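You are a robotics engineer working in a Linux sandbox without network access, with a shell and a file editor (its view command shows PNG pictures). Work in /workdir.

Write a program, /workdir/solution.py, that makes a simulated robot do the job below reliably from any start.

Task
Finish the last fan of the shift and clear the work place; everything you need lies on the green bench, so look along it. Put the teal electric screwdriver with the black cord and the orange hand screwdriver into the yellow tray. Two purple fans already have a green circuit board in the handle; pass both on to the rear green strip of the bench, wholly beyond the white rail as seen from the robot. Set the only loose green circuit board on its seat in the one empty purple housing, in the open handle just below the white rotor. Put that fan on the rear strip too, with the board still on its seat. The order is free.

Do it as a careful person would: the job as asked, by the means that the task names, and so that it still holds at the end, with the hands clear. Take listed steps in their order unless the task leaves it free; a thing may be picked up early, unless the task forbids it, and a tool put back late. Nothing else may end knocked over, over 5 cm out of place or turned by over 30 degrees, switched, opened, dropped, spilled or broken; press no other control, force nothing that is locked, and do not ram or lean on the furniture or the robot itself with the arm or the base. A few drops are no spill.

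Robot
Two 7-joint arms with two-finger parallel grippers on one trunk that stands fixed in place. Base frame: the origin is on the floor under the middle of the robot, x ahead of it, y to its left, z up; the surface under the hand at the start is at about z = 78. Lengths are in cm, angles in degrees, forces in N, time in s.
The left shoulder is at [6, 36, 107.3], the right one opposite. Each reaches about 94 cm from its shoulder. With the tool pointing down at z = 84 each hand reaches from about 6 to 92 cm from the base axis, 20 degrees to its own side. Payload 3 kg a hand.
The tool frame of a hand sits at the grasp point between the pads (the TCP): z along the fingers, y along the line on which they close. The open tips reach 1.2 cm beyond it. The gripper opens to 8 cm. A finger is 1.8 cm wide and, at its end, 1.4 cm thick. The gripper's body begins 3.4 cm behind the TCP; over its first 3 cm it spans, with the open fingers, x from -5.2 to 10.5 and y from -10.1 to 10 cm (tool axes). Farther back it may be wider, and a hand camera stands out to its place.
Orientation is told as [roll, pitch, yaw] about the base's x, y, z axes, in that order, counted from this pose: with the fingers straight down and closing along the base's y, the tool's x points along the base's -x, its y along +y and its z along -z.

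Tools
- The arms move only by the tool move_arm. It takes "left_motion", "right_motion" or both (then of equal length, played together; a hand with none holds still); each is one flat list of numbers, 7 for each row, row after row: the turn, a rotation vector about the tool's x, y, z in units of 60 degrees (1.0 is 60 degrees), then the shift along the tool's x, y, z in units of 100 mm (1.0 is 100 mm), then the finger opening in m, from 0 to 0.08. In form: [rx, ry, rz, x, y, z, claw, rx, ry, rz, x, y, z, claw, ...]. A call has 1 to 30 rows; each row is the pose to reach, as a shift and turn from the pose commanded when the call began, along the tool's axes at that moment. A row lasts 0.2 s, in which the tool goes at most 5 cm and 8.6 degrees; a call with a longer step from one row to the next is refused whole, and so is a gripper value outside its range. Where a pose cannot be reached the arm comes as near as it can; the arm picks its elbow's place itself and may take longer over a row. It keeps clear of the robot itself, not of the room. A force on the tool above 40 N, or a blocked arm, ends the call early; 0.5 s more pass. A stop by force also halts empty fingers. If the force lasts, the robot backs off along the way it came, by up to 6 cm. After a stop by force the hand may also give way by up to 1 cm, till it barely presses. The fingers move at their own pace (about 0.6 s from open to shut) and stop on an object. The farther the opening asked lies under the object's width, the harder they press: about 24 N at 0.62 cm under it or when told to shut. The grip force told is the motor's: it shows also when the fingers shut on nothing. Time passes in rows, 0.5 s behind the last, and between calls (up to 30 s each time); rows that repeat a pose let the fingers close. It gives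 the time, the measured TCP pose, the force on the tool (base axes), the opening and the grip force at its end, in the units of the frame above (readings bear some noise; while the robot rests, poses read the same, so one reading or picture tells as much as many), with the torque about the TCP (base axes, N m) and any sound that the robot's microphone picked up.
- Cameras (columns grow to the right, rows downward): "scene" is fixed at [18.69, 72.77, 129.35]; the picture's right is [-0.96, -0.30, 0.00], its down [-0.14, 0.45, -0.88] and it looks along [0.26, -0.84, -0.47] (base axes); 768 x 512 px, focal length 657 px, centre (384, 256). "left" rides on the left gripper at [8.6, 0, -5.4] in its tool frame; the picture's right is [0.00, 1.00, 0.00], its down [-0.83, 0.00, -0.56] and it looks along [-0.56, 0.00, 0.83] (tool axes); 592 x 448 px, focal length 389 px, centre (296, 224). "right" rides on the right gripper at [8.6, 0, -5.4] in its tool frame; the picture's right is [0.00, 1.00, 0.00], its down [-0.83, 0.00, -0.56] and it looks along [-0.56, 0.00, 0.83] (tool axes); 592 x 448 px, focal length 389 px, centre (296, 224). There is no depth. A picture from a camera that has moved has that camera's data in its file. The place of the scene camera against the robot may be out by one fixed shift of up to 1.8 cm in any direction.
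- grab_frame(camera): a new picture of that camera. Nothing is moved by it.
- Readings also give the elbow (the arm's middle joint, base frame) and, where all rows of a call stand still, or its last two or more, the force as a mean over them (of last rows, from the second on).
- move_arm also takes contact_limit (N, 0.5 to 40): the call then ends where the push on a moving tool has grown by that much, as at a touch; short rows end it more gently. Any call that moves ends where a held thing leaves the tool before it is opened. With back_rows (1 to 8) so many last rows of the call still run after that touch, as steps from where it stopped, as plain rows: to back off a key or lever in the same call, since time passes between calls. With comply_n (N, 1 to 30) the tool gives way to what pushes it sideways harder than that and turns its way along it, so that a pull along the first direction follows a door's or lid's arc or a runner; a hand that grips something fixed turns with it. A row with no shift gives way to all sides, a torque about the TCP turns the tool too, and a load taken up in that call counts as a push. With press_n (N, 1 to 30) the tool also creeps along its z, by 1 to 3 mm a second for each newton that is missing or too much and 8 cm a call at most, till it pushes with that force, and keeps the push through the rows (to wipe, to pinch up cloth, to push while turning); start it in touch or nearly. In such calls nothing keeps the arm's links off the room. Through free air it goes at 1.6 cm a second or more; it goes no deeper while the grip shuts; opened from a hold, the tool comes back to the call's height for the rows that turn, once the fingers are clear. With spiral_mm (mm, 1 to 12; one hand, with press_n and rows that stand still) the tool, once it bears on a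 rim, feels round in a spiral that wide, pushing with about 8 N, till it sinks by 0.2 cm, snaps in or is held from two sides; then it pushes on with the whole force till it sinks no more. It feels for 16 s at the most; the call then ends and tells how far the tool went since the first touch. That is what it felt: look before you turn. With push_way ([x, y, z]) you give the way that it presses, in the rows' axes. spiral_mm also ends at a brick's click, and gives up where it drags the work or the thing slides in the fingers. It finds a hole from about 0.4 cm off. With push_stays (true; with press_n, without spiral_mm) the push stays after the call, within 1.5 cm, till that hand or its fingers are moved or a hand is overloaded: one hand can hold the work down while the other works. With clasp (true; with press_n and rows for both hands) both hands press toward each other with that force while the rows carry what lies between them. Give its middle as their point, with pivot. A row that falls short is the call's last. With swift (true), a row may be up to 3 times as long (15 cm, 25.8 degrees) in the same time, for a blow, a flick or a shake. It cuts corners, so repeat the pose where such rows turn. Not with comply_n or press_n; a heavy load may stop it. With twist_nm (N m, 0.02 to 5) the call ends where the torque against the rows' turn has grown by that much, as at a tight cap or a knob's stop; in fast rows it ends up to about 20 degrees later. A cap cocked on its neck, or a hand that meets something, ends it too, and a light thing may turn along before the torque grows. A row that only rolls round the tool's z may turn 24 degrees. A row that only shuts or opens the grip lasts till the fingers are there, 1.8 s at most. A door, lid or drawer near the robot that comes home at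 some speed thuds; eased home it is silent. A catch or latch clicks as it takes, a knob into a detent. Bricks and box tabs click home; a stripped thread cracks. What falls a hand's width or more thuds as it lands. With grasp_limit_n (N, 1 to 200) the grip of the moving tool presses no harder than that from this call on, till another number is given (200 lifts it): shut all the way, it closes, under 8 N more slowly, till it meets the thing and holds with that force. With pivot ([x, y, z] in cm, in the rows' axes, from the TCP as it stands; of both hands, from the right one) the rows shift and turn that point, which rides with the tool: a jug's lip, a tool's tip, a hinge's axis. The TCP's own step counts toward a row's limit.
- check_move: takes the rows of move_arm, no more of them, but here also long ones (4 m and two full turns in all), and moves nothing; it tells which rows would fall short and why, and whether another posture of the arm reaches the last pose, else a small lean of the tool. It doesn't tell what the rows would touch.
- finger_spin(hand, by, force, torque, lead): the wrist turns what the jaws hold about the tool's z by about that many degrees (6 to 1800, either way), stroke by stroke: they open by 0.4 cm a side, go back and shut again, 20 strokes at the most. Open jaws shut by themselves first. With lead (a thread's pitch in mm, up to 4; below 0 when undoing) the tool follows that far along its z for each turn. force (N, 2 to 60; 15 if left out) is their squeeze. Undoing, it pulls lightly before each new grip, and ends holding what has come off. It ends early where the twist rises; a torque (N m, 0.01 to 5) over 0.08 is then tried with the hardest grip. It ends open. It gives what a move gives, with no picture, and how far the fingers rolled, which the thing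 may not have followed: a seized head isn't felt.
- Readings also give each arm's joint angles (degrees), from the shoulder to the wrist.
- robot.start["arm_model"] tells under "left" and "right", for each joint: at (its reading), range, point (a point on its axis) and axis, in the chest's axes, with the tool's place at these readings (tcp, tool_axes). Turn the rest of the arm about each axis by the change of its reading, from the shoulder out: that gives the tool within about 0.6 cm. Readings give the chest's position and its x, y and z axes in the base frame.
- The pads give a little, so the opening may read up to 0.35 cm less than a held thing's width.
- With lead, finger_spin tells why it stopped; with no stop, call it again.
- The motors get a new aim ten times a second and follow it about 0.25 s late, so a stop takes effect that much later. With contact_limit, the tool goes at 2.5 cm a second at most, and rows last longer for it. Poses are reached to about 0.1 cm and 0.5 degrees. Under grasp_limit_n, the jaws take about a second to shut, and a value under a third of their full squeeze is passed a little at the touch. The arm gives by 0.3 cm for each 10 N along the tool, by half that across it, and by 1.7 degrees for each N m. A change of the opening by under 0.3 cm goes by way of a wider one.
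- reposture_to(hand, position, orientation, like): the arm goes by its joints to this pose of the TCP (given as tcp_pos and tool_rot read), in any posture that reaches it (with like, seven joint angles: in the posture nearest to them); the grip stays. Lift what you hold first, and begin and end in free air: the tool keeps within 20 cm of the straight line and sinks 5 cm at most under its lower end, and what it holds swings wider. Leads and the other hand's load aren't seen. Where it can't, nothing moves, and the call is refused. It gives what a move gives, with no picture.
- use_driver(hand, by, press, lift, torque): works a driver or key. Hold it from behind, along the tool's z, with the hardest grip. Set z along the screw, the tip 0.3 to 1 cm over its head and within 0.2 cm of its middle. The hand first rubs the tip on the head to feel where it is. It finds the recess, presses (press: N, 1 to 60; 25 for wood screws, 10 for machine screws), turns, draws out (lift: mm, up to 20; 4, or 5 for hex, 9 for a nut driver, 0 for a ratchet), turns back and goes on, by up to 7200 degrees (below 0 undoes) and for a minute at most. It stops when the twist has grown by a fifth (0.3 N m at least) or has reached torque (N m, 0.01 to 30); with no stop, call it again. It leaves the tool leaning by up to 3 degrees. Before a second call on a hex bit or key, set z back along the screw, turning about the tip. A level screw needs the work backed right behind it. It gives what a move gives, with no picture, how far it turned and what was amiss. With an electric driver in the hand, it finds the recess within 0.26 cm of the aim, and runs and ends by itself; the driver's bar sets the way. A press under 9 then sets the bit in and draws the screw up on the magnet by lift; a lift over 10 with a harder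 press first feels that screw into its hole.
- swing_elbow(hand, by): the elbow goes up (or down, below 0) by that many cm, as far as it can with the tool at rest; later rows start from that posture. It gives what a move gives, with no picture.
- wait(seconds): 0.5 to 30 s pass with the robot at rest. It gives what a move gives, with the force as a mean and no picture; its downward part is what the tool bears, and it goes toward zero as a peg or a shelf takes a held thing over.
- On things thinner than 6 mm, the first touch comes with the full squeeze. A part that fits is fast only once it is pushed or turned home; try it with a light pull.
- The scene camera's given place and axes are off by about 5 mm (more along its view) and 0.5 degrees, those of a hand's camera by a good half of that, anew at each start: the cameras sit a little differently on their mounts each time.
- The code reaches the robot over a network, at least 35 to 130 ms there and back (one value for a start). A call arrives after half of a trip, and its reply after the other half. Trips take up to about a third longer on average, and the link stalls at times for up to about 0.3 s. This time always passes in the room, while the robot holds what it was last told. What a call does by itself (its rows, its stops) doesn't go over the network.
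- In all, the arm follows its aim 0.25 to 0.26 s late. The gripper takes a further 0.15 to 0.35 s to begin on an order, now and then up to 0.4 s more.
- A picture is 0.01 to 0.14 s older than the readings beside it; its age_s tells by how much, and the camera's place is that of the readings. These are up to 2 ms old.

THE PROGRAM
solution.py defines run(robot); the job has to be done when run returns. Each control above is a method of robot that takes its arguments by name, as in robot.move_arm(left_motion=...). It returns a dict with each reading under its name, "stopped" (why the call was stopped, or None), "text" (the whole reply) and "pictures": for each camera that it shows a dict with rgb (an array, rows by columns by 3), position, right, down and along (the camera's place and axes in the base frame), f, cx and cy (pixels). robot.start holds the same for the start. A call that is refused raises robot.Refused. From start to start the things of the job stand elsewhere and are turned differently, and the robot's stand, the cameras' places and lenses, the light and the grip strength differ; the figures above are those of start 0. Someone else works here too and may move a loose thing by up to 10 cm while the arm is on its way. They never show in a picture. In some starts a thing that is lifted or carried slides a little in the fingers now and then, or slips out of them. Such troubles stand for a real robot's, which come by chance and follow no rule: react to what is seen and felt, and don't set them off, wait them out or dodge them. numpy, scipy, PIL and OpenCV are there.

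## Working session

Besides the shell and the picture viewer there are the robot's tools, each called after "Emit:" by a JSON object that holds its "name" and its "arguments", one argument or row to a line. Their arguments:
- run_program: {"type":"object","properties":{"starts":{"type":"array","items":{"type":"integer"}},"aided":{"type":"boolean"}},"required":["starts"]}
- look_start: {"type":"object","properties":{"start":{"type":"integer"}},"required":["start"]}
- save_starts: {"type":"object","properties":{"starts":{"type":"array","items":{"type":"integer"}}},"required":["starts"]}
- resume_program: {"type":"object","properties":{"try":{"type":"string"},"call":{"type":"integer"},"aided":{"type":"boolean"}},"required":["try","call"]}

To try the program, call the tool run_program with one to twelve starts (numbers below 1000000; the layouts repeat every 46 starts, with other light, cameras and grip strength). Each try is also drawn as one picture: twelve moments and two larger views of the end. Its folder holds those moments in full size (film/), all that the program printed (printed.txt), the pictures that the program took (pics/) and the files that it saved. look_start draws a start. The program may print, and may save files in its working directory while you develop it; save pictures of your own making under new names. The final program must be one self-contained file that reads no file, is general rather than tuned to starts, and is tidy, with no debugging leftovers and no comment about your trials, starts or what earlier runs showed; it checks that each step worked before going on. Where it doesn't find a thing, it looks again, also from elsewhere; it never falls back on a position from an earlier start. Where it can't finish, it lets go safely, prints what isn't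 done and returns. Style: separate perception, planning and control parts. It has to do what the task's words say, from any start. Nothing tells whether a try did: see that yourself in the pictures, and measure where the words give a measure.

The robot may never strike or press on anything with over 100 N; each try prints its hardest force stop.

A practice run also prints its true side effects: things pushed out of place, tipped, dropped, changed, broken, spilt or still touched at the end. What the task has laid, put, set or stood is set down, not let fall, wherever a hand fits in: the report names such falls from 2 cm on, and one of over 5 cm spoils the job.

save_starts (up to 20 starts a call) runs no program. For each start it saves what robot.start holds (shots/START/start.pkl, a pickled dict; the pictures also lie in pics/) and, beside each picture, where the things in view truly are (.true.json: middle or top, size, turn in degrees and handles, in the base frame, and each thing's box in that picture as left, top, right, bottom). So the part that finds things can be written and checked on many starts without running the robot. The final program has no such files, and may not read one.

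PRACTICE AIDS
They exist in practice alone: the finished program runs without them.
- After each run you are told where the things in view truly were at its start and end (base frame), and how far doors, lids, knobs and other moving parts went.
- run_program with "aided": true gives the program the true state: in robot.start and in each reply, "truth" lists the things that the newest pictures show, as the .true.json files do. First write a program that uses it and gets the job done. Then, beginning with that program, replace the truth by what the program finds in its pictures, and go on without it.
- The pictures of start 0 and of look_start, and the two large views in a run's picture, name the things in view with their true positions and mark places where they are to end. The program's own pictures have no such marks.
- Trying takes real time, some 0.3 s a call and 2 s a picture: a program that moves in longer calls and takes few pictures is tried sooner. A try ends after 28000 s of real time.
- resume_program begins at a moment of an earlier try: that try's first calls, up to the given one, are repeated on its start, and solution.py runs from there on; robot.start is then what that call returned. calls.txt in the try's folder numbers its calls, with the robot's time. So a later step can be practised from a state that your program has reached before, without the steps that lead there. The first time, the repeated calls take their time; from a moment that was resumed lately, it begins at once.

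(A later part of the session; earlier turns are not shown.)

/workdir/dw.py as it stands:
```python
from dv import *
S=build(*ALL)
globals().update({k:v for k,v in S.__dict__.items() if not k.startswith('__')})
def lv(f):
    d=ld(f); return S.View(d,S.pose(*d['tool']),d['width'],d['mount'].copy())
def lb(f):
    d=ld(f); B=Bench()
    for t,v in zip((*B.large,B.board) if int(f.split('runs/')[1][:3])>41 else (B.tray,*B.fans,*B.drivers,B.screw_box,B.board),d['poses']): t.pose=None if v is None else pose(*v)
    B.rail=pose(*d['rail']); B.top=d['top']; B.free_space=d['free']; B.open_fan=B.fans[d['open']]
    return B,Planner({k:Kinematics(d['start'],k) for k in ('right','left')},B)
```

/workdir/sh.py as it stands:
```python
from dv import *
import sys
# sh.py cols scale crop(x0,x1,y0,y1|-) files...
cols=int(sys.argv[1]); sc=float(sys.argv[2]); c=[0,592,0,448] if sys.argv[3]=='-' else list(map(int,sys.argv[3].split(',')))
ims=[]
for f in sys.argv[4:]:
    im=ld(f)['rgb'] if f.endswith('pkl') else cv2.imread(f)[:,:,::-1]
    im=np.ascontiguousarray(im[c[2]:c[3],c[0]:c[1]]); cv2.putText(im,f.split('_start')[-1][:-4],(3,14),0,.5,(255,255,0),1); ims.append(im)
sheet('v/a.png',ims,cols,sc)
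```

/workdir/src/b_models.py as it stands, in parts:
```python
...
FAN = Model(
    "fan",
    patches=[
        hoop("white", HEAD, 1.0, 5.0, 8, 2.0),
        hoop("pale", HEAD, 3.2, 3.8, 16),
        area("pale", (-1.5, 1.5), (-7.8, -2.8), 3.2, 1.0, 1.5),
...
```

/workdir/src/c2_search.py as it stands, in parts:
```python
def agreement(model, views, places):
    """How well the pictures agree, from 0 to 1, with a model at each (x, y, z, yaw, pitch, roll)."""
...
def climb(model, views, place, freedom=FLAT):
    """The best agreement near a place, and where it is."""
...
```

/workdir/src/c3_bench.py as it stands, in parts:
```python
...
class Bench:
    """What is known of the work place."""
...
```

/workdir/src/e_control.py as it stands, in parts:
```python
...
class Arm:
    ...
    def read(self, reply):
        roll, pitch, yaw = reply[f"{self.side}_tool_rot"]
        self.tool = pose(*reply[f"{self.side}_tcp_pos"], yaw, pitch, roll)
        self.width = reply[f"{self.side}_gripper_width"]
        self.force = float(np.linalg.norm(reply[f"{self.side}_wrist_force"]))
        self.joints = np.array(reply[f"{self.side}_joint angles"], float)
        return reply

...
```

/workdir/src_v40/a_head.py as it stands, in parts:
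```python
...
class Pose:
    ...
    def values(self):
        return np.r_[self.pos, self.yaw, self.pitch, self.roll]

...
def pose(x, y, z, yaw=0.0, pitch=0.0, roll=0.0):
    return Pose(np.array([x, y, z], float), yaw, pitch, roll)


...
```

Emit:
{"name": "run_program", "arguments": {
  "starts": [25,20,21,71]
}}

```text
start 25: the program ran to its end; ended at 840 s after 418 calls; force stops 0; side effects: none; picture: runs/042_start25/film.png
truly, at the start (base frame, cm): electric screwdriver middle [90.2, 25.9, 79.9], turned -173.0 degrees; yellow tray middle [65.5, 44.5, 80.0], turned 179.0 degrees; hand screwdriver middle [78.0, -19.4, 79.5], turned -8.0 degrees; right finished fan housing middle [57.0, -18.7, 81.3], turned 87.0 degrees; rear bench strip top [36.0, -1.0, 78.0], turned 90.0 degrees; left finished fan housing middle [57.0, -28.0, 81.3], turned 84.0 degrees; circuit board middle [71.9, -11.2, 78.4], turned -61.0 degrees; current fan board seat top [89.0, 3.2, 80.8], turned 82.0 degrees; current fan housing middle [88.3, 2.9, 80.5], turned 82.0 degrees; motor lead middle [58.6, -28.7, 82.4]; display lead middle [58.0, -26.3, 82.6]; left finished fan rotor middle [52.2, -27.5, 82.8], turned to -0.0 degrees (shut 0.0, open 360.0); fitted circuit board middle [57.7, -27.8, 82.1], turned 84.0 degrees; narrow motor plug middle [61.6, -28.6, 81.6], turned -176.0 degrees; wide display plug middle [59.7, -25.7, 81.5], turned 84.0 degrees; motor lead middle [57.8, -20.5, 82.6]
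truly, at the end (base frame, cm): electric screwdriver middle [65.2, 49.1, 80.7], turned -153.0 degrees; yellow tray middle [64.2, 47.1, 80.0], turned -179.0 degrees; hand screwdriver middle [58.8, 44.1, 79.8], turned 106.0 degrees; right finished fan housing middle [38.6, -18.0, 80.5], turned 91.0 degrees; rear bench strip top [36.0, -1.0, 78.0], turned 90.0 degrees; left finished fan housing middle [38.6, -30.2, 80.5], turned 91.0 degrees; circuit board middle [43.2, -3.5, 81.2], turned -179.0 degrees; current fan board seat top [43.2, -3.4, 80.8], turned -180.0 degrees; current fan housing middle [43.5, -4.1, 80.5], turned -180.0 degrees; direction switch middle [61.5, 49.8, 80.8], slid to -0.0 (shut 0.0, open 1.4); left finished fan rotor middle [33.7, -30.3, 82.0], turned to -0.3 degrees (shut 0.0, open 360.0); narrow motor plug middle [43.2, -30.2, 80.8], turned -82.0 degrees; fitted circuit board middle [39.2, -29.9, 81.3], turned 91.0 degrees; start lever middle [68.6, 47.7, 80.6], turned to -0.0 degrees (shut 0.0, open 8.0); tester cord middle [65.8, -75.3, 79.0]
truly, parts that move: left finished fan rotor turns from 0 (shut) to 360 (open) degrees: -0 at the start, -0.3 to -0 on the way, -0.3 at the end; current fan rotor turns from 0 (shut) to 360 (open) degrees: 0 at the start, -0.8 to 1.1 on the way, 0.3 at the end; torque ring turns from 0 (shut) to 180 (open) degrees: 45 at the start, 44.8 to 45.1 on the way, 45.1 at the end; start lever turns from 0 (shut) to 8 (open) degrees: -0 at the start, -0 to -0 on the way, -0 at the end; direction switch slides from 0 (shut) to 14 (open) mm: 0 at the start, 0 to 2.3 on the way, -0 at the end; right finished fan rotor turns from 0 (shut) to 360 (open) degrees: -0 at the start, -0.4 to -0 on the way, -0.4 at the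 end; screwdriver bit turns from 0 (shut) to 360 (open) degrees: -0 at the start, -0 to 0.7 on the way, 0.7 at the end; voltage knob turns from 0 (shut) to 240 (open) degrees: 0 at the start, 0 to 0 on the way, 0 at the end
electric screwdriver into the tray: stopped in row 7 (left hand): the force on the tool changed by as much as was asked; the commanded pose now lies on the row's line, as far along as the tool got
All done.

start 20: the program ran to its end; ended at 758 s after 367 calls; force stops 0; side effects: none; picture: runs/042_start20/film.png
truly, at the start (base frame, cm): electric screwdriver middle [34.7, -21.0, 79.9], turned 7.0 degrees; yellow tray middle [57.7, -34.4, 80.1], turned 178.0 degrees; hand screwdriver middle [50.6, 33.3, 79.5], turned 92.0 degrees; right finished fan housing middle [68.0, 23.7, 81.3], turned -93.0 degrees; rear bench strip top [89.0, 6.0, 78.0], turned -90.0 degrees; left finished fan housing middle [68.0, 33.0, 81.3], turned -96.0 degrees; circuit board middle [52.3, 17.4, 78.4], turned -128.0 degrees; current fan board seat top [37.5, 11.0, 80.8], turned -88.0 degrees; current fan housing middle [38.2, 11.3, 80.5], turned -88.0 degrees; screw tray middle [48.2, -9.9, 79.5], turned -100.0 degrees; narrow motor plug middle [63.4, 33.6, 81.6], turned 4.0 degrees; motor lead middle [66.5, 33.7, 82.4]; display lead middle [67.0, 31.2, 82.6]; wide display plug middle [65.3, 30.6, 81.5], turned -96.0 degrees; wide display plug middle [63.3, 23.7, 81.6], turned 57.0 degrees; fitted circuit board middle [67.3, 32.7, 82.1], turned -96.0 degrees
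truly, at the end (base frame, cm): electric screwdriver middle [57.0, -36.7, 80.9], turned 23.0 degrees; yellow tray middle [57.8, -34.3, 80.2], turned 178.0 degrees; hand screwdriver middle [63.6, -32.0, 79.9], turned -76.0 degrees; right finished fan housing middle [86.5, 24.1, 80.5], turned -90.0 degrees; rear bench strip top [89.0, 6.0, 78.0], turned -90.0 degrees; left finished fan housing middle [86.5, 47.9, 80.5], turned -90.0 degrees; circuit board middle [85.5, 12.5, 81.2], turned -120.0 degrees; current fan board seat top [85.5, 12.4, 80.8], turned -120.0 degrees; current fan housing middle [86.2, 12.4, 80.5], turned -120.0 degrees; voltage knob middle [45.8, 69.7, 84.9], turned to 0.0 degrees (shut 0.0, open 240.0); screwdriver plug middle [62.6, -66.0, 86.5], turned -90.0 degrees; screwdriver cord middle [49.7, -61.8, 79.3]; motor tester middle [45.5, 75.5, 81.0], turned -90.0 degrees; start lever middle [53.7, -35.1, 80.6], turned to -0.0 degrees (shut 0.0, open 8.0); direction switch middle [60.6, -37.6, 81.1], slid to 0.0 (shut 0.0, open 1.4); tester cord middle [59.3, 80.3, 79.0]
truly, parts that move: voltage knob turns from 0 (shut) to 240 (open) degrees: 0 at the start, 0 to 0 on the way, 0 at the end; tester switch turns from 0 (shut) to 24 (open) degrees: -0 at the start, -0 to -0 on the way, -0 at the end; current fan rotor turns from 0 (shut) to 360 (open) degrees: -0 at the start, -0.3 to 1.2 on the way, 0.8 at the end; screwdriver bit turns from 0 (shut) to 360 (open) degrees: -0 at the start, -0 to -0 on the way, -0 at the end; torque ring turns from 0 (shut) to 180 (open) degrees: 45 at the start, 45 to 45 on the way, 45 at the end; right finished fan rotor turns from 0 (shut) to 360 (open) degrees: -0 at the start, -0.1 to -0 on the way, -0.1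 at the end; left finished fan rotor turns from 0 (shut) to 360 (open) degrees: -0 at the start, -0.2 to -0 on the way, -0.2 at the end; direction switch slides from 0 (shut) to 14 (open) mm: 0 at the start, 0 to 0.5 on the way, 0 at the end
board onto its seat: no hand has a way to move the fan
last fan onto the rear strip: its board is not seated
All done.

start 21: the program ran to its end; ended at 726 s after 355 calls; force stops 0; side effects: none; picture: runs/042_start21/film.png
truly, at the start (base frame, cm): electric screwdriver middle [34.7, -16.0, 79.9], turned 7.0 degrees; yellow tray middle [56.2, -33.4, 80.0], turned -161.0 degrees; hand screwdriver middle [47.4, 33.0, 79.5], turned -32.0 degrees; right finished fan housing middle [68.0, 28.7, 81.3], turned -93.0 degrees; rear bench strip top [89.0, 11.0, 78.0], turned -90.0 degrees; left finished fan housing middle [68.0, 38.0, 81.3], turned -96.0 degrees; circuit board middle [57.1, 19.0, 78.4], turned 159.0 degrees; current fan board seat top [43.4, 14.2, 80.8], turned 161.0 degrees; current fan housing middle [43.5, 13.5, 80.5], turned 161.0 degrees; wide display plug middle [63.3, 28.7, 81.6], turned 57.0 degrees; display lead middle [66.3, 28.0, 82.4]; motor lead middle [67.2, 30.5, 82.6]; narrow motor plug middle [65.6, 31.5, 81.5], turned -93.0 degrees; narrow motor plug middle [63.4, 38.6, 81.6], turned 4.0 degrees; display lead middle [67.0, 36.2, 82.6]; wide display plug middle [65.3, 35.6, 81.5], turned -96.0 degrees
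truly, at the end (base frame, cm): electric screwdriver middle [55.8, -36.1, 80.6], turned 45.0 degrees; yellow tray middle [56.2, -33.4, 80.0], turned -161.0 degrees; hand screwdriver middle [60.3, -29.2, 79.8], turned -55.0 degrees; right finished fan housing middle [86.2, 26.0, 80.5], turned -90.0 degrees; rear bench strip top [89.0, 11.0, 78.0], turned -90.0 degrees; left finished fan housing middle [86.2, 38.1, 80.5], turned -90.0 degrees; circuit board middle [81.4, 12.8, 81.2], turned -180.0 degrees; current fan board seat top [81.4, 12.7, 80.8], turned -180.0 degrees; current fan housing middle [81.7, 12.1, 80.5], turned -180.0 degrees; screwdriver plug middle [62.6, -61.0, 86.5], turned -90.0 degrees; screwdriver cord middle [51.0, -57.1, 79.3]; start lever middle [52.1, -35.8, 80.4], turned to -0.0 degrees (shut 0.0, open 8.0); direction switch middle [59.5, -35.6, 80.8], slid to 0.0 (shut 0.0, open 1.4); torque ring middle [49.2, -28.9, 79.8], turned to 45.0 degrees (shut 0.0, open 180.0)
truly, parts that move: voltage knob turns from 0 (shut) to 240 (open) degrees: 0 at the start, 0 to 0 on the way, 0 at the end; current fan rotor turns from 0 (shut) to 360 (open) degrees: 0 at the start, -1 to 0.5 on the way, 0.4 at the end; screwdriver bit turns from 0 (shut) to 360 (open) degrees: -0 at the start, -0 to -0 on the way, -0 at the end; right finished fan rotor turns from 0 (shut) to 360 (open) degrees: -0 at the start, -0 to 0.2 on the way, 0.2 at the end; direction switch slides from 0 (shut) to 14 (open) mm: 0 at the start, 0 to 0 on the way, 0 at the end; start lever turns from 0 (shut) to 8 (open) degrees: -0 at the start, -0 to -0 on the way, -0 at the end; torque ring turns from 0 (shut) to 180 (open) degrees: 45 at the start, 45 to 45 on the way, 45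 at the end; left finished fan rotor turns from 0 (shut) to 360 (open) degrees: 0.2 at the start, 0.2 to 0.2 on the way, 0.2 at the end
board onto its seat: the held thing left the fingers
hand screwdriver into the tray: the held thing left the fingers
All done.

start 71: the program ran to its end; ended at 721 s after 364 calls; force stops 0; side effects: none; picture: runs/042_start71/film.png
truly, at the start (base frame, cm): electric screwdriver middle [90.2, 25.9, 79.9], turned -173.0 degrees; yellow tray middle [65.5, 44.5, 80.0], turned 179.0 degrees; hand screwdriver middle [78.0, -19.4, 79.5], turned -8.0 degrees; right finished fan housing middle [57.0, -18.7, 81.3], turned 87.0 degrees; rear bench strip top [36.0, -1.0, 78.0], turned 90.0 degrees; left finished fan housing middle [57.0, -28.0, 81.3], turned 84.0 degrees; circuit board middle [71.9, -11.2, 78.4], turned -61.0 degrees; current fan board seat top [89.0, 3.2, 80.8], turned 82.0 degrees; current fan housing middle [88.3, 2.9, 80.5], turned 82.0 degrees; left finished fan rotor middle [52.2, -27.5, 82.8], turned to -0.0 degrees (shut 0.0, open 360.0); display lead middle [58.0, -26.3, 82.6]; motor lead middle [58.6, -28.7, 82.4]; fitted circuit board middle [57.7, -27.8, 82.1], turned 84.0 degrees; motor lead middle [57.8, -20.5, 82.6]; wide display plug middle [59.7, -25.7, 81.5], turned 84.0 degrees; narrow motor plug middle [61.6, -28.6, 81.6], turned -176.0 degrees
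truly, at the end (base frame, cm): electric screwdriver middle [66.7, 46.7, 80.6], turned -157.0 degrees; yellow tray middle [65.7, 44.5, 80.0], turned 179.0 degrees; hand screwdriver middle [61.0, 41.9, 79.7], turned 103.0 degrees; right finished fan housing middle [39.4, -17.9, 80.5], turned 90.0 degrees; left finished fan housing middle [38.3, -30.0, 80.5], turned 90.0 degrees; circuit board middle [43.1, -1.4, 81.2], turned 179.0 degrees; current fan board seat top [43.0, -1.3, 80.8], turned 180.0 degrees; current fan housing middle [43.3, -2.0, 80.5], turned 180.0 degrees; screwdriver plug middle [62.4, 71.0, 86.5], turned 90.0 degrees; direction switch middle [63.1, 47.6, 80.8], slid to -0.0 (shut 0.0, open 1.4); motor lead middle [39.9, -30.6, 81.6]; narrow motor plug middle [42.9, -30.2, 80.8], turned -168.0 degrees; left finished fan rotor middle [33.5, -30.0, 82.0], turned to 0.3 degrees (shut 0.0, open 360.0); fitted circuit board middle [39.0, -29.7, 81.3], turned 90.0 degrees; display lead middle [39.1, -28.2, 81.8]; start lever middle [70.0, 45.1, 80.4], turned to -0.0 degrees (shut 0.0, open 8.0)
truly, parts that move: left finished fan rotor turns from 0 (shut) to 360 (open) degrees: -0 at the start, -0 to 0.3 on the way, 0.3 at the end; current fan rotor turns from 0 (shut) to 360 (open) degrees: 0 at the start, -0.7 to 4 on the way, 4 at the end; torque ring turns from 0 (shut) to 180 (open) degrees: 45 at the start, 44.9 to 45 on the way, 44.9 at the end; start lever turns from 0 (shut) to 8 (open) degrees: -0 at the start, -0 to -0 on the way, -0 at the end; direction switch slides from 0 (shut) to 14 (open) mm: 0 at the start, 0 to 0 on the way, -0 at the end; right finished fan rotor turns from 0 (shut) to 360 (open) degrees: -0 at the start, -0.5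 to -0 on the way, -0.5 at the end; screwdriver bit turns from 0 (shut) to 360 (open) degrees: -0 at the start, -0 to -0 on the way, 0 at the end
All done.
```

```bash
cd /workdir && for s in 25 20 71; do echo == $s; grep -n "TROUBLE\|STOP\|> bring\| ! \|carry n\|confirm.*tray\|confirm.*electric" runs/042_start$s/log.txt | cut -c1-210; done
```

```text
== 25
11:  77 > bring  fan(56.89 -18.66 78.80|86.9 0.0 0.0) right g(0.00 -4.60 3.00|-90.0 -0.0 0.0) -> (38.57 -18.06 78.00|90.3 -0.0 0.0)
13:  95    carry n 11 z 83.2..83.2 mid [52.0, -18.0, 83.0] w 4.22
18: 136 > bring  fan(56.88 -27.88 78.80|83.8 0.0 0.0) right g(0.00 -4.60 3.00|-90.0 -0.0 0.0) -> (38.62 -30.06 78.00|90.3 -0.0 0.0)
20: 151    carry n 11 z 83.2..83.2 mid [52.0, -29.0, 83.0] w 4.18
27: 211 > bring  fan(88.07 2.94 78.00|81.9 0.0 0.0) left g(0.00 4.80 3.30|-124.0 -14.0 0.0) -> (67.07 -3.06 78.00|156.9 -0.0 0.0)
29: 247    carry n 20 z 83.5..83.5 mid [74.0, -2.0, 84.0] w 6.91
39: 379    carry n 37 z 81.1..85.5 mid [76.0, -6.0, 81.0] w 0.92
73: 726 > bring  fan(65.50 -3.03 78.00|175.3 0.0 0.0) right g(0.00 -4.60 3.00|-90.0 -0.0 0.0) -> (43.40 -4.04 78.00|-179.7 -0.0 0.0)
75: 752    carry n 13 z 83.2..83.2 mid [55.0, 1.0, 83.0] w 4.19
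79: 829    confirm v55 yellow tray fit0.80(65.53 44.54 78.00|-0.8 0.0 0.0) moved 0.3
81: 838 > bring  hand screwdriver(77.94 -19.35 78.00|-8.3 0.0 0.0) right g(-4.30 0.00 1.90|180.0 -0.0 0.0) -> (71.94 -13.35 78.00|-8.3 -0.0 0.0)
83: 871    carry n 6 z 82.1..82.1 mid [70.0, -15.0, 82.0] w 3.2
85: 900    confirm v58 yellow tray fit0.69(65.48 44.54 78.00|-0.5 0.0 0.0) moved 0.0
87: 906 > bring  hand screwdriver(71.93 -13.27 78.00|-8.6 0.0 0.0) left g(-4.30 0.00 1.90|180.0 -0.0 0.0) -> (60.26 41.89 78.30|104.9 -0.0 0.0)
89: 923    carry n 35 z 82.1..84.5 mid [53.0, 11.0, 82.0] w 3.17
90: 961    STOP left (61.38 37.72 80.33|-75.4 -0.1 -0.1) F 1 stopped in row 2 (left hand): the force on the tool changed by as much as was asked; the commanded pose now li
92: 972    confirm v61 yellow tray fit0.63(65.57 44.63 78.00|-1.2 0.0 0.0) moved 0.1
95: 979    confirm v63 yellow tray fit0.59(65.54 44.63 78.00|-1.1 0.0 0.0) moved 0.0
96: 987    confirm v64 electric screwdriver fit0.68(90.18 25.97 78.00|-83.0 0.0 0.0) moved 0.6
97:1001 > bring  electric screwdriver(90.18 25.97 78.00|-83.0 0.0 0.0) left g(-0.75 -0.23 2.59|0.0 -0.0 18.0) -> (72.18 -4.03 78.00|-83.0 -0.0 0.0)
99:1049    carry n 20 z 82.8..84.2 mid [80.0, 11.0, 84.0] w 5.22
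100:1129    STOP left (72.07 -3.18 81.56|-82.5 -0.1 18.2) F 4 stopped in row 1 (left hand): the force on the tool changed by as much as was asked; the commanded pose now li
102:1142    confirm v66 yellow tray fit0.70(65.58 44.67 78.00|-1.1 0.0 0.0) moved 0.1
103:1148    confirm v67 electric screwdriver fit0.77(72.69 -3.59 78.00|-82.1 0.0 0.0) moved 0.7
104:1148 > bring  electric screwdriver(72.69 -3.59 78.00|-82.1 0.0 0.0) left g(-0.75 0.00 1.90|0.0 -0.0 0.0) -> (66.72 46.74 78.30|-65.1 -0.0 0.0)
106:1171    carry n 43 z 82.1..84.5 mid [51.0, 20.0, 82.0] w 5.69
107:1257    STOP left (66.73 47.35 81.51|-65.4 0.2 0.1) F 3 stopped in row 2 (left hand): the force on the tool changed by as much as was asked; the commanded pose now li
109:1267    confirm v69 yellow tray fit0.51(67.71 47.22 78.00|-0.4 0.0 0.0) moved 3.3
110:1271    confirm v70 electric screwdriver fit0.58(67.77 46.77 78.00|-68.4 0.0 0.0) moved 1.1
113:1307 > bring  electric screwdriver(67.66 46.81 78.58|-68.4 -0.8 0.0) left g(7.30 -0.45 1.90|0.0 -0.0 0.0) -> (40.66 43.81 78.00|-68.4 -0.0 0.0)
115:1337    carry n 16 z 82.1..84.5 mid [56.0, 38.0, 84.0] w 3.59
116:1358    STOP left (58.89 38.52 84.82|-70.0 0.0 0.9) F 3 stopped in row 7 (left hand): the force on the tool changed by as much as was asked; the commanded pose now li
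117:1358  ! bring Touched stopped in row 7 (left hand): the force on the tool changed by as much as was asked; the commanded pose now lies on the row's line, as far along as th
118:1358    TROUBLE Touched stopped in row 7 (left hand): the force on the tool changed by as much as was asked; the commanded pose now lies on the row's line, as far a (58.89 38.52 84.82|-70.0 0.0 0.9) [-12, 1
119:1358    carry n 8 z 86.4..86.8 mid [65.0, 39.0, 87.0] w 3.54
120:1383    STOP left (69.80 39.97 80.65|-68.6 -0.7 -0.4) F 1 stopped in row 2 (left hand): the force on the tool changed by as much as was asked; the commanded pose now li
123:1396    confirm v74 yellow tray fit0.56(64.20 46.95 78.00|1.2 0.0 0.0) moved 3.5
124:1400    confirm v75 electric screwdriver fit0.53(68.00 47.53 78.00|-71.7 0.0 0.0) moved 1.0
126:1410 > bring  electric screwdriver(67.84 47.21 78.99|-70.6 -8.1 0.0) left g(-0.75 0.00 1.90|180.0 -0.0 0.0) -> (65.25 49.08 78.30|-62.8 -0.0 0.0)
128:1432    carry n 4 z 84.5..84.5 mid [66.0, 49.0, 84.0] w 5.01
129:1453    STOP left (64.95 49.72 81.38|117.4 0.5 -0.3) F 3 stopped in row 2 (left hand): the force on the tool changed by as much as was asked; the commanded pose now li
131:1473    confirm v79 yellow tray fit0.68(64.19 47.06 78.00|0.6 0.0 0.0) moved 0.1
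132:1477    confirm v80 electric screwdriver fit0.47(65.09 49.39 78.00|-62.2 0.0 0.0) moved 0.5
145:1518    confirm v87 yellow tray fit0.70(64.22 47.20 78.00|0.9 0.0 0.0) moved 0.1
148:1525    confirm v89 yellow tray fit0.54(64.17 47.22 78.00|0.7 0.0 0.0) moved 0.1
149:1529    confirm v90 electric screwdriver fit0.49(65.18 49.32 78.00|-62.2 0.0 0.0) moved 0.1
== 20
11:  79 > bring  fan(68.12 32.97 78.80|-96.0 0.0 0.0) left g(0.00 -4.60 3.00|-90.0 -0.0 0.0) -> (86.60 48.05 78.00|-89.8 -0.0 0.0)
13: 101    carry n 17 z 83.2..87.4 mid [69.0, 45.0, 83.0] w 4.22
14: 141    STOP left (82.04 47.89 81.03|-179.8 0.1 -0.1) F 0 stopped in row 1 (left hand): the force on the tool changed by as much as was asked; the commanded pose now li
19: 152 > bring  fan(68.09 23.70 78.80|-92.9 0.0 0.0) left g(0.00 -4.60 3.00|-90.0 -0.0 0.0) -> (86.68 24.05 78.00|-89.8 -0.0 0.0)
21: 176    carry n 11 z 83.2..83.2 mid [73.0, 24.0, 83.0] w 4.16
32: 729 > bring  fan(80.02 48.75 78.18|93.8 -14.9 -11.7) None
33: 729  ! bring Impasse no hand has a way to move the fan
36: 758    confirm v22 yellow tray fit0.50(57.79 -34.53 78.00|178.3 0.0 0.0) moved 0.9
38: 766 > bring  hand screwdriver(50.59 33.22 78.00|91.6 0.0 0.0) right g(-4.30 0.00 1.90|0.0 -0.0 0.0) -> (63.07 -31.98 78.30|-76.3 -0.0 0.0)
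40: 795    carry n 44 z 82.1..84.5 mid [68.0, 2.0, 82.0] w 3.24
42: 856    confirm v25 yellow tray fit0.50(58.02 -34.50 78.00|-1.9 0.0 0.0) moved 0.2
45: 863    confirm v27 yellow tray fit0.37(57.87 -34.41 78.00|-2.8 0.0 0.0) moved 0.2
46: 868    confirm v28 electric screwdriver fit0.73(34.79 -20.93 78.00|97.0 0.0 0.0) moved 0.4
47: 868 > bring  electric screwdriver(34.79 -20.93 78.00|97.0 0.0 0.0) right g(-0.75 0.00 1.90|0.0 12.0 0.0) -> (56.67 -36.46 78.30|113.2 -0.0 0.0)
49: 891    carry n 16 z 82.1..84.5 mid [47.0, -30.0, 84.0] w 4.99
50: 937    STOP right (57.30 -37.36 81.24|113.1 11.8 0.0) F 2 stopped in row 2 (right hand): the force on the tool changed by as much as was asked; the commanded pose now l
52: 946    confirm v30 yellow tray fit0.57(57.44 -34.31 78.00|-1.8 0.0 0.0) moved 0.4
53: 957    confirm v31 electric screwdriver fit0.38(57.28 -37.35 78.00|114.5 0.0 0.0) moved 1.1
66:1126 > bring  fan(38.25 11.34 78.00|-87.9 0.0 0.0) right g(0.00 -4.60 3.00|90.0 -0.0 0.0) -> (41.25 2.34 78.00|-87.9 -0.0 0.0)
68:1148    carry n 6 z 83.2..83.2 mid [36.0, 6.0, 83.0] w 4.22
69:1165    STOP right (36.59 2.23 80.91|2.0 0.2 -0.2) F 1 stopped in row 1 (right hand): the force on the tool changed by as much as was asked; the commanded pose now l
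79:1237    carry n 16 z 81.1..85.5 mid [41.0, 15.0, 81.0] w 0.91
103:1499 > bring  fan(41.62 1.41 78.00|-89.5 0.0 0.0) left g(0.00 -4.60 3.00|-90.0 -0.0 0.0) -> (86.23 12.04 78.00|-119.8 -0.0 0.0)
105:1530    carry n 26 z 83.2..83.2 mid [60.0, 8.0, 83.0] w 4.21
106:1622    STOP left (82.23 14.63 81.00|150.3 0.2 0.0) F 1 stopped in row 1 (left hand): the force on the tool changed by as much as was asked; the commanded pose now li
110:1637    confirm v81 yellow tray fit0.56(57.51 -34.22 78.00|-1.8 0.0 0.0) moved 0.1
113:1644    confirm v83 yellow tray fit0.56(57.49 -34.19 78.00|-1.9 0.0 0.0) moved 0.0
114:1647    confirm v84 electric screwdriver fit0.48(57.09 -36.82 78.00|112.6 0.0 0.0) moved 0.6
127:1692    confirm v91 yellow tray fit0.55(57.50 -34.22 78.00|-1.8 0.0 0.0) moved 0.0
130:1697    confirm v93 yellow tray fit0.43(57.61 -34.21 78.00|-2.6 0.0 0.0) moved 0.1
131:1700    confirm v94 electric screwdriver fit0.46(56.96 -36.86 78.00|113.7 0.0 0.0) moved 0.1
== 71
11:  75 > bring  fan(56.90 -18.76 78.80|86.8 0.0 0.0) right g(0.00 -4.60 3.00|-90.0 -0.0 0.0) -> (38.47 -17.98 78.00|89.9 -0.0 0.0)
13:  93    carry n 11 z 83.2..83.4 mid [52.0, -18.0, 83.0] w 4.21
14: 122    STOP right (43.14 -17.93 82.50|-0.3 -0.3 0.0) F 1 stopped in row 1 (right hand): the force on the tool changed by as much as was asked; the commanded pose now l
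19: 138 > bring  fan(56.94 -28.06 78.80|83.8 0.0 0.0) right g(0.00 -4.60 3.00|-90.0 -0.0 0.0) -> (38.45 -29.98 78.00|89.9 -0.0 0.0)
21: 158    carry n 11 z 83.2..83.2 mid [52.0, -29.0, 83.0] w 4.17
28: 221 > bring  fan(88.18 2.90 78.00|81.9 0.0 0.0) left g(0.00 4.80 3.30|-116.0 -14.0 0.0) -> (67.18 -3.10 78.00|156.9 -0.0 0.0)
30: 260    carry n 20 z 83.5..83.5 mid [74.0, -2.0, 84.0] w 6.91
40: 392    carry n 37 z 81.2..85.5 mid [76.0, -6.0, 81.0] w 0.91
68: 756 > bring  fan(65.72 -2.17 78.00|172.5 0.0 0.0) right g(0.00 -4.60 3.00|-90.0 -0.0 0.0) -> (43.39 -1.98 78.00|179.9 -0.0 0.0)
70: 780    carry n 14 z 83.2..83.2 mid [54.0, 2.0, 83.0] w 4.19
74: 858    confirm v51 yellow tray fit0.86(65.53 44.31 78.00|-0.9 0.0 0.0) moved 0.6
76: 867 > bring  hand screwdriver(78.03 -19.48 78.00|-8.7 0.0 0.0) right g(-4.30 0.00 1.90|180.0 -0.0 0.0) -> (72.03 -13.48 78.00|-8.7 -0.0 0.0)
78: 901    carry n 6 z 82.1..82.1 mid [70.0, -15.0, 82.0] w 3.17
79: 911    STOP right (67.63 -12.89 79.90|171.5 -0.2 -0.1) F 1 stopped in row 1 (right hand): the force on the tool changed by as much as was asked; the commanded pose now l
81: 930    confirm v54 yellow tray fit0.83(65.50 44.31 78.00|-0.8 0.0 0.0) moved 0.0
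83: 935 > bring  hand screwdriver(71.72 -13.51 78.00|-8.1 0.0 0.0) left g(-4.30 0.00 1.90|180.0 -0.0 0.0) -> (60.27 41.68 78.30|104.6 -0.0 0.0)
85: 954    carry n 35 z 82.1..84.5 mid [53.0, 11.0, 82.0] w 3.24
87:1008    confirm v57 yellow tray fit0.91(65.74 44.34 78.00|-0.7 0.0 0.0) moved 0.2
90:1017    confirm v59 yellow tray fit0.74(65.71 44.47 78.00|-0.6 0.0 0.0) moved 0.1
91:1028    confirm v60 electric screwdriver fit0.89(90.19 25.90 78.00|-82.7 0.0 0.0) moved 0.7
92:1042 > bring  electric screwdriver(90.19 25.90 78.00|-82.7 0.0 0.0) left g(-0.75 -0.23 2.59|0.0 -0.0 18.0) -> (66.19 1.90 78.00|-82.7 -0.0 0.0)
94:1084    carry n 19 z 84.2..84.2 mid [78.0, 15.0, 84.0] w 5.21
96:1151    confirm v62 yellow tray fit0.76(65.68 44.50 78.00|-0.5 0.0 0.0) moved 0.0
97:1155    confirm v63 electric screwdriver fit0.90(66.13 2.04 78.00|-82.7 0.0 0.0) moved 0.2
98:1155 > bring  electric screwdriver(66.13 2.04 78.00|-82.7 0.0 0.0) left g(-0.75 0.00 1.90|0.0 -0.0 0.0) -> (66.80 46.59 78.30|-64.5 -0.0 0.0)
100:1177    carry n 41 z 82.1..84.5 mid [47.0, 25.0, 82.0] w 5.02
101:1259    STOP left (66.39 47.25 80.86|-64.8 0.2 -0.1) F 4 stopped in row 2 (left hand): the force on the tool changed by as much as was asked; the commanded pose now li
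103:1271    confirm v65 yellow tray fit0.80(65.91 44.45 78.00|-1.2 0.0 0.0) moved 0.2
104:1275    confirm v66 electric screwdriver fit0.48(66.73 46.92 78.00|-65.8 0.0 0.0) moved 0.4
117:1311    confirm v73 yellow tray fit0.85(65.86 44.43 78.00|-1.4 0.0 0.0) moved 0.1
120:1317    confirm v75 yellow tray fit0.75(65.91 44.45 78.00|-1.1 0.0 0.0) moved 0.0
121:1321    confirm v76 electric screwdriver fit0.53(66.63 46.85 78.00|-67.4 0.0 0.0) moved 0.1
```

View /workdir/runs/042_start25/film.png

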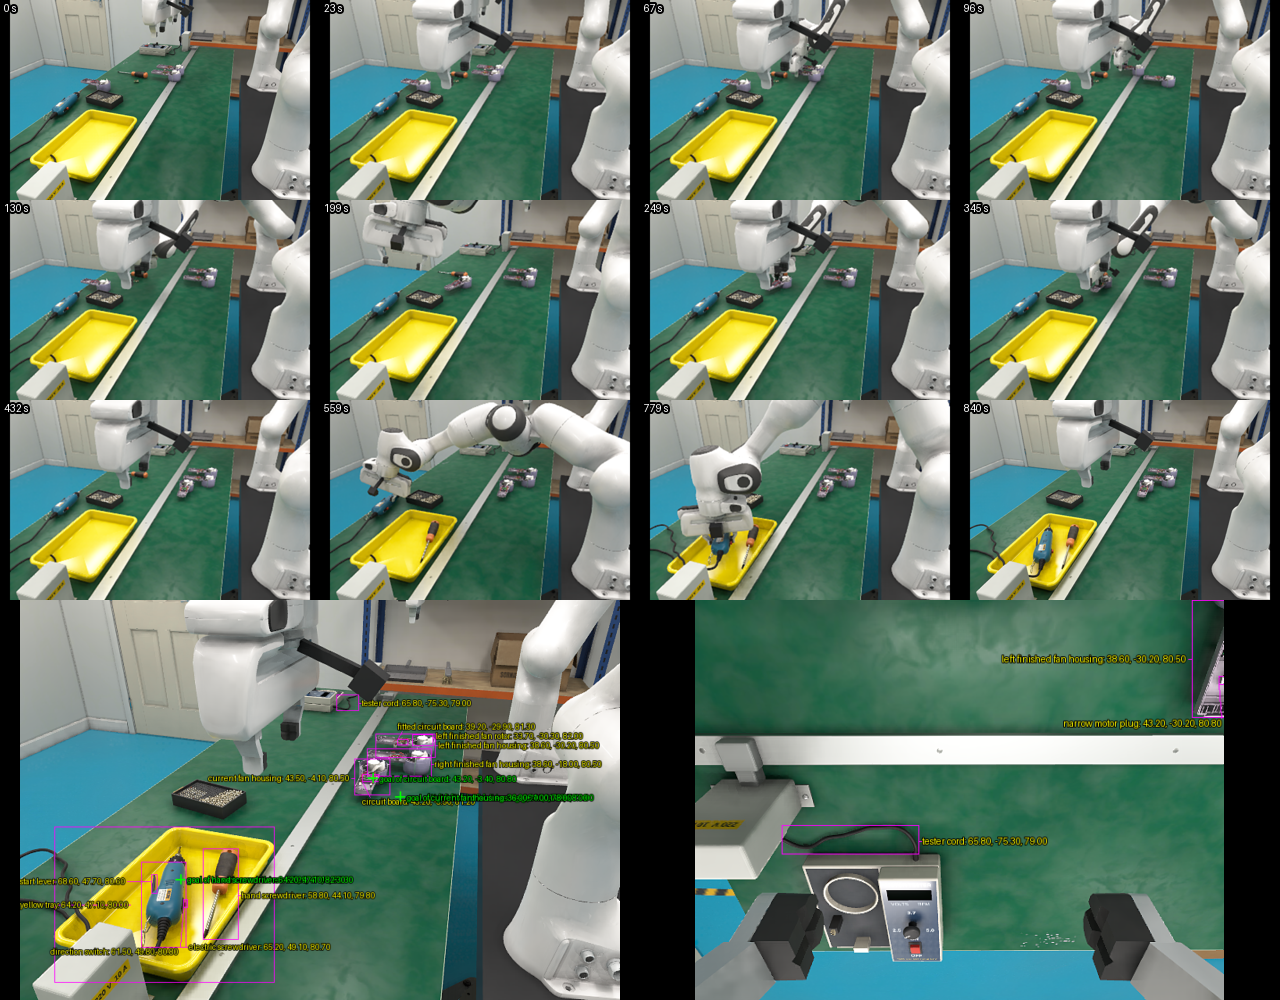

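```bash
cd /workdir && sed -n 1,36p runs/042_start20/log.txt | cut -c1-200; sed -n 54,66p runs/042_start20/log.txt | cut -c1-200; sed -n 103,116p runs/042_start25/log.txt | cut -c1-200; python sh.py 3 0.8 - runs/042_start20/v{16,17,18}.pkl runs/042_start25/v{67,68,70}.pkl
```

```text
   0 > pursue  survey of the bench, and with it the whole job 
  59    confirm v7 fan fit0.98(68.11 32.99 78.80|-95.9 0.0 0.0) moved 1.0
  59    emptiness v7 (68.11 32.99 78.80|-95.9 0.0 0.0) => -0.19
  63    confirm v8 fan fit0.97(68.08 23.72 78.80|-93.0 0.0 0.0) moved 1.0
  63    emptiness v8 (68.08 23.72 78.80|-93.0 0.0 0.0) => -0.22
  66    confirm v9 fan fit0.97(68.10 32.98 78.80|-95.9 0.0 0.0) moved 1.0
  66    emptiness v9 (68.10 32.98 78.80|-95.9 0.0 0.0) => -0.26
  70    confirm v10 circuit board fit0.99(52.48 17.51 78.44|-127.9 12.0 0.0) moved 0.2
  70 > pursue  first finished fan onto the rear strip 
  73    confirm v11 fan fit0.98(68.12 32.97 78.80|-96.0 0.0 0.0) moved 0.0
  79 > bring  fan(68.12 32.97 78.80|-96.0 0.0 0.0) left g(0.00 -4.60 3.00|-90.0 -0.0 0.0) -> (86.60 48.05 78.00|-89.8 -0.0 0.0)
  90    still v12 0.94 (0.02 -0.00 0.00|0.0 -0.0 0.0)
 101    carry n 17 z 83.2..87.4 mid [69.0, 45.0, 83.0] w 4.22
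 141    STOP left (82.04 47.89 81.03|-179.8 0.1 -0.1) F 0 stopped in row 1 (left hand): the force on the tool changed by as much as was asked; the commanded pose now li
 141    release at (82.04 47.89 81.03|-179.8 0.1 -0.1) w 4.22 F 0.3
 148    confirm v13 fan fit0.97(86.64 47.89 78.00|-89.5 0.0 0.0) moved 0.2
 148 > pursue  second finished fan onto the rear strip 
 152    confirm v14 fan fit0.96(68.09 23.70 78.80|-92.9 0.0 0.0) moved 0.0
 152 > bring  fan(68.09 23.70 78.80|-92.9 0.0 0.0) left g(0.00 -4.60 3.00|-90.0 -0.0 0.0) -> (86.68 24.05 78.00|-89.8 -0.0 0.0)
 157    still v15 0.90 (-0.04 0.00 0.00|-0.0 -0.0 0.0)
 176    carry n 11 z 83.2..83.2 mid [73.0, 24.0, 83.0] w 4.16
 204    release at (81.99 24.13 80.93|179.9 0.1 0.1) w 4.16 F 1.5
 214    confirm v16 fan fit0.97(86.66 24.11 78.00|-89.6 0.0 0.0) moved 0.1
 214 > pursue  board onto its seat 
 217    confirm v17 fan None moved -1.0
 234    fit_leaning_fan [v19] (78.17 47.80 78.00|89.0 0.0 0.0) => fit0.46(80.02 48.75 78.19|93.8 -14.9 -11.7)
 245    fit_leaning_fan [v19] (78.98 47.87 78.00|90.4 0.0 0.0) => fit0.48(79.90 47.90 77.43|90.8 -0.8 -8.9)
 245    confirm v19 fan fit0.46(80.02 48.75 78.19|93.8 -14.9 -11.7) moved 3.1
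 246    board_on_fan v19 fan(80.02 48.75 78.19|93.8 -14.9 -11.7) => (85.89 47.75 81.28|-89.1 1.2 1.0)
 276    fit_tilted_board [v19 v20 v21] (85.89 47.75 81.28|-89.1 1.2 1.0) => fit0.63(85.89 47.76 81.27|-89.2 -1.5 1.1)
 276    seated False (-0.70 -5.59 -1.08|-179.7 -16.6 -10.4)
 729 > bring  fan(80.02 48.75 78.18|93.8 -14.9 -11.7) None
 729  ! bring Impasse no hand has a way to move the fan
 729 > pursue  last fan onto the rear strip 
 729 > pursue  hand screwdriver into the tray 
 758    confirm v22 yellow tray fit0.50(57.79 -34.53 78.00|178.3 0.0 0.0) moved 0.9
 957 > pursue  first finished fan onto the rear strip 
 968    confirm v32 fan fit0.97(86.64 47.90 78.00|-89.4 0.0 0.0) moved 0.0
 968 > pursue  second finished fan onto the rear strip 
 972    confirm v33 fan fit0.97(86.65 24.10 78.00|-89.6 0.0 0.0) moved 0.0
 972 > pursue  board onto its seat 
 986    fit_leaning_fan [v34] (86.48 47.60 78.00|81.5 0.0 0.0) => fit0.36(86.09 48.08 78.14|83.5 1.0 3.8)
 996    fit_leaning_fan [v34] (85.93 48.14 78.00|78.8 0.0 0.0) => fit0.33(86.08 47.88 77.99|81.5 3.4 -7.8)
 996    confirm v34 fan fit0.30(85.93 48.14 78.80|78.8 0.0 0.0) moved 6.0
1065    confirm v42 fan fit0.96(38.25 11.34 78.00|-87.9 0.0 0.0) moved 0.3
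1066    board_on_fan v42 fan(38.25 11.34 78.00|-87.9 0.0 0.0) => None
1082    confirm v43 circuit board fit0.54(85.86 47.74 79.24|-89.6 12.0 0.0) moved 2.0
1125    confirm v51 circuit board fit0.99(52.42 17.49 78.44|-127.8 12.0 0.0) moved 0.2
1126 > bring  fan(38.25 11.34 78.00|-87.9 0.0 0.0) right g(0.00 -4.60 3.00|90.0 -0.0 0.0) -> (41.25 2.34 78.00|-87.9 -0.0 0.0)
1148    confirm v67 electric screwdriver fit0.77(72.69 -3.59 78.00|-82.1 0.0 0.0) moved 0.7
1148 > bring  electric screwdriver(72.69 -3.59 78.00|-82.1 0.0 0.0) left g(-0.75 0.00 1.90|0.0 -0.0 0.0) -> (66.72 46.74 78.30|-65.1 -0.0 0.0)
1155    still v68 0.27 (-0.05 0.01 0.00|-0.1 -0.0 0.0)
1171    carry n 43 z 82.1..84.5 mid [51.0, 20.0, 82.0] w 5.69
1257    STOP left (66.73 47.35 81.51|-65.4 0.2 0.1) F 3 stopped in row 2 (left hand): the force on the tool changed by as much as was asked; the commanded pose now li
1257    release at (66.73 47.35 81.51|-65.4 0.2 0.1) w 5.69 F 3.3
1267    confirm v69 yellow tray fit0.51(67.71 47.22 78.00|-0.4 0.0 0.0) moved 3.3
1271    confirm v70 electric screwdriver fit0.58(67.77 46.77 78.00|-68.4 0.0 0.0) moved 1.1
1273    unwind left (65.13 43.15 102.00|24.9 9.2 0.0) [54, 50, -77, 103, 50, 81, -13]
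1287    fit_leaning_driver electric screwdriver [v70 v71 v72] (67.77 46.77 78.00|-68.4 0.0 0.0) => fit0.29(67.66 46.81 78.58|-68.4 -0.8 0.0)
1307 > bring  electric screwdriver(67.66 46.81 78.58|-68.4 -0.8 0.0) left g(7.30 -0.45 1.90|0.0 -0.0 0.0) -> (40.66 43.81 78.00|-68.4 -0.0 0.0)
1326    still v73 0.38 (-0.21 -0.01 0.00|1.0 -0.0 0.0)
1337    carry n 16 z 82.1..84.5 mid [56.0, 38.0, 84.0] w 3.59
1358    STOP left (58.89 38.52 84.82|-70.0 0.0 0.9) F 3 stopped in row 7 (left hand): the force on the tool changed by as much as was asked; the commanded pose now li
```

View /workdir/v/a.png

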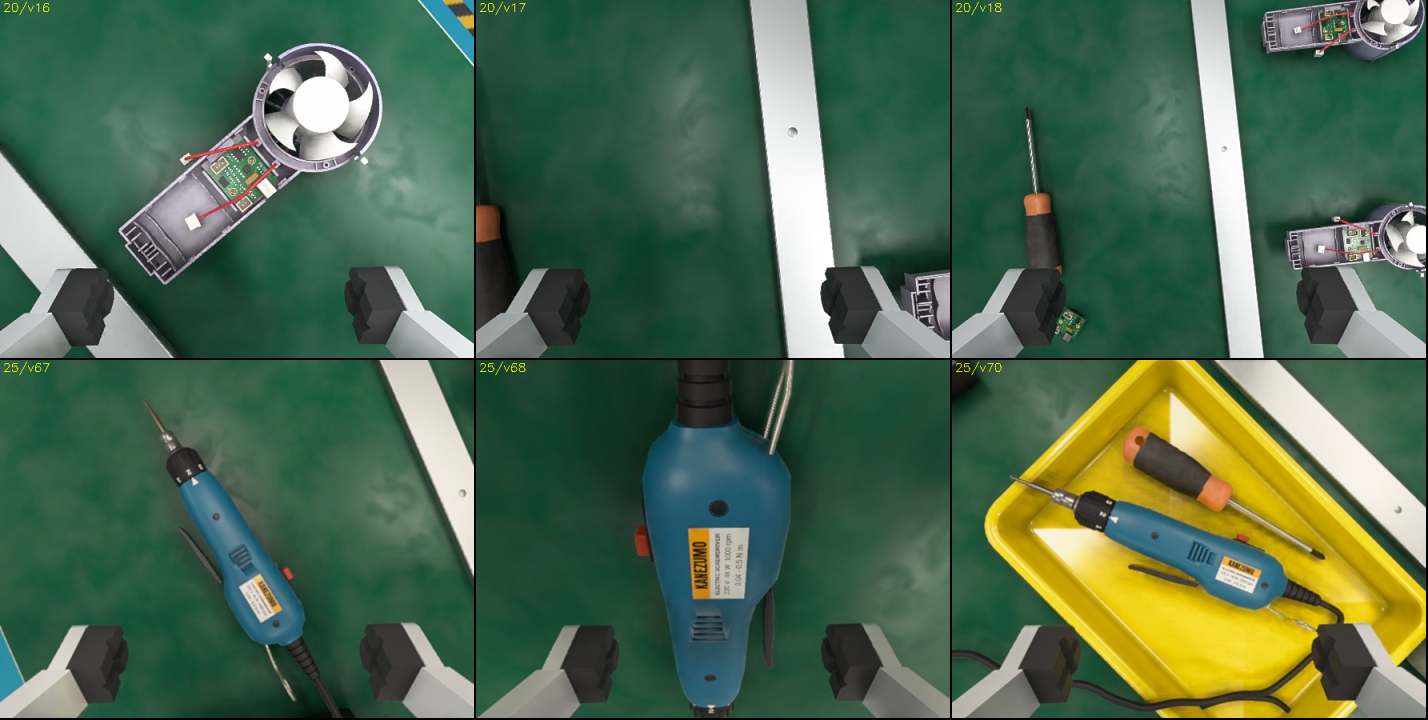

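```bash
cd /workdir && cat > t68.py <<'E'
from dw import *
vs=[lv(f'runs/042_start20/v{n}.pkl') for n in range(1,7)]
B=Bench()
oc=B.candidates
def c(th,v):
    r=oc(th,v); print(th.model.name,[(round(float(agreement(th.model,v,p.values[None])[0]),2),p.values[[0,1,3]].round(1).tolist()) for p in r]); return r
B.candidates=c
B.read(vs)
print(climb(FAN,vs,pose(38.2,11.3,78,-88).values))
E
python t68.py; python sh.py 3 0.8 - runs/042_start20/v{1,2,3,4,5,6}.pkl
```

```text
yellow tray [(0.99, [57.3, -33.7, 178.7])]
box of screws [(0.98, [48.9, -9.9, 81.5])]
fan [(0.92, [68.7, 32.9, -96.0]), (0.91, [68.7, 23.6, -96.0]), (0.88, [38.7, 11.2, -87.7])]
fan [(0.91, [68.7, 23.6, -96.0]), (0.88, [38.7, 11.2, -87.7])]
fan [(0.92, [68.6, 32.9, -96.3]), (0.88, [38.7, 11.2, -87.7]), (0.87, [68.0, 23.9, -92.0])]
hand screwdriver [(0.97, [50.6, 33.5, 92.2]), (0.87, [50.9, 22.4, -89.0])]
electric screwdriver [(0.99, [35.2, -20.8, 96.0]), (0.72, [104.3, 9.5, -114.6]), (0.72, [103.0, -38.6, -96.0])]
circuit board [(0.9, [52.6, 17.5, -127.1])]
(0.8822860513901093, Pose(pos=array([38.696, 11.196, 78.   ]), yaw=np.float64(-89.3), pitch=np.float64(0.0), roll=np.float64(0.0)))
```

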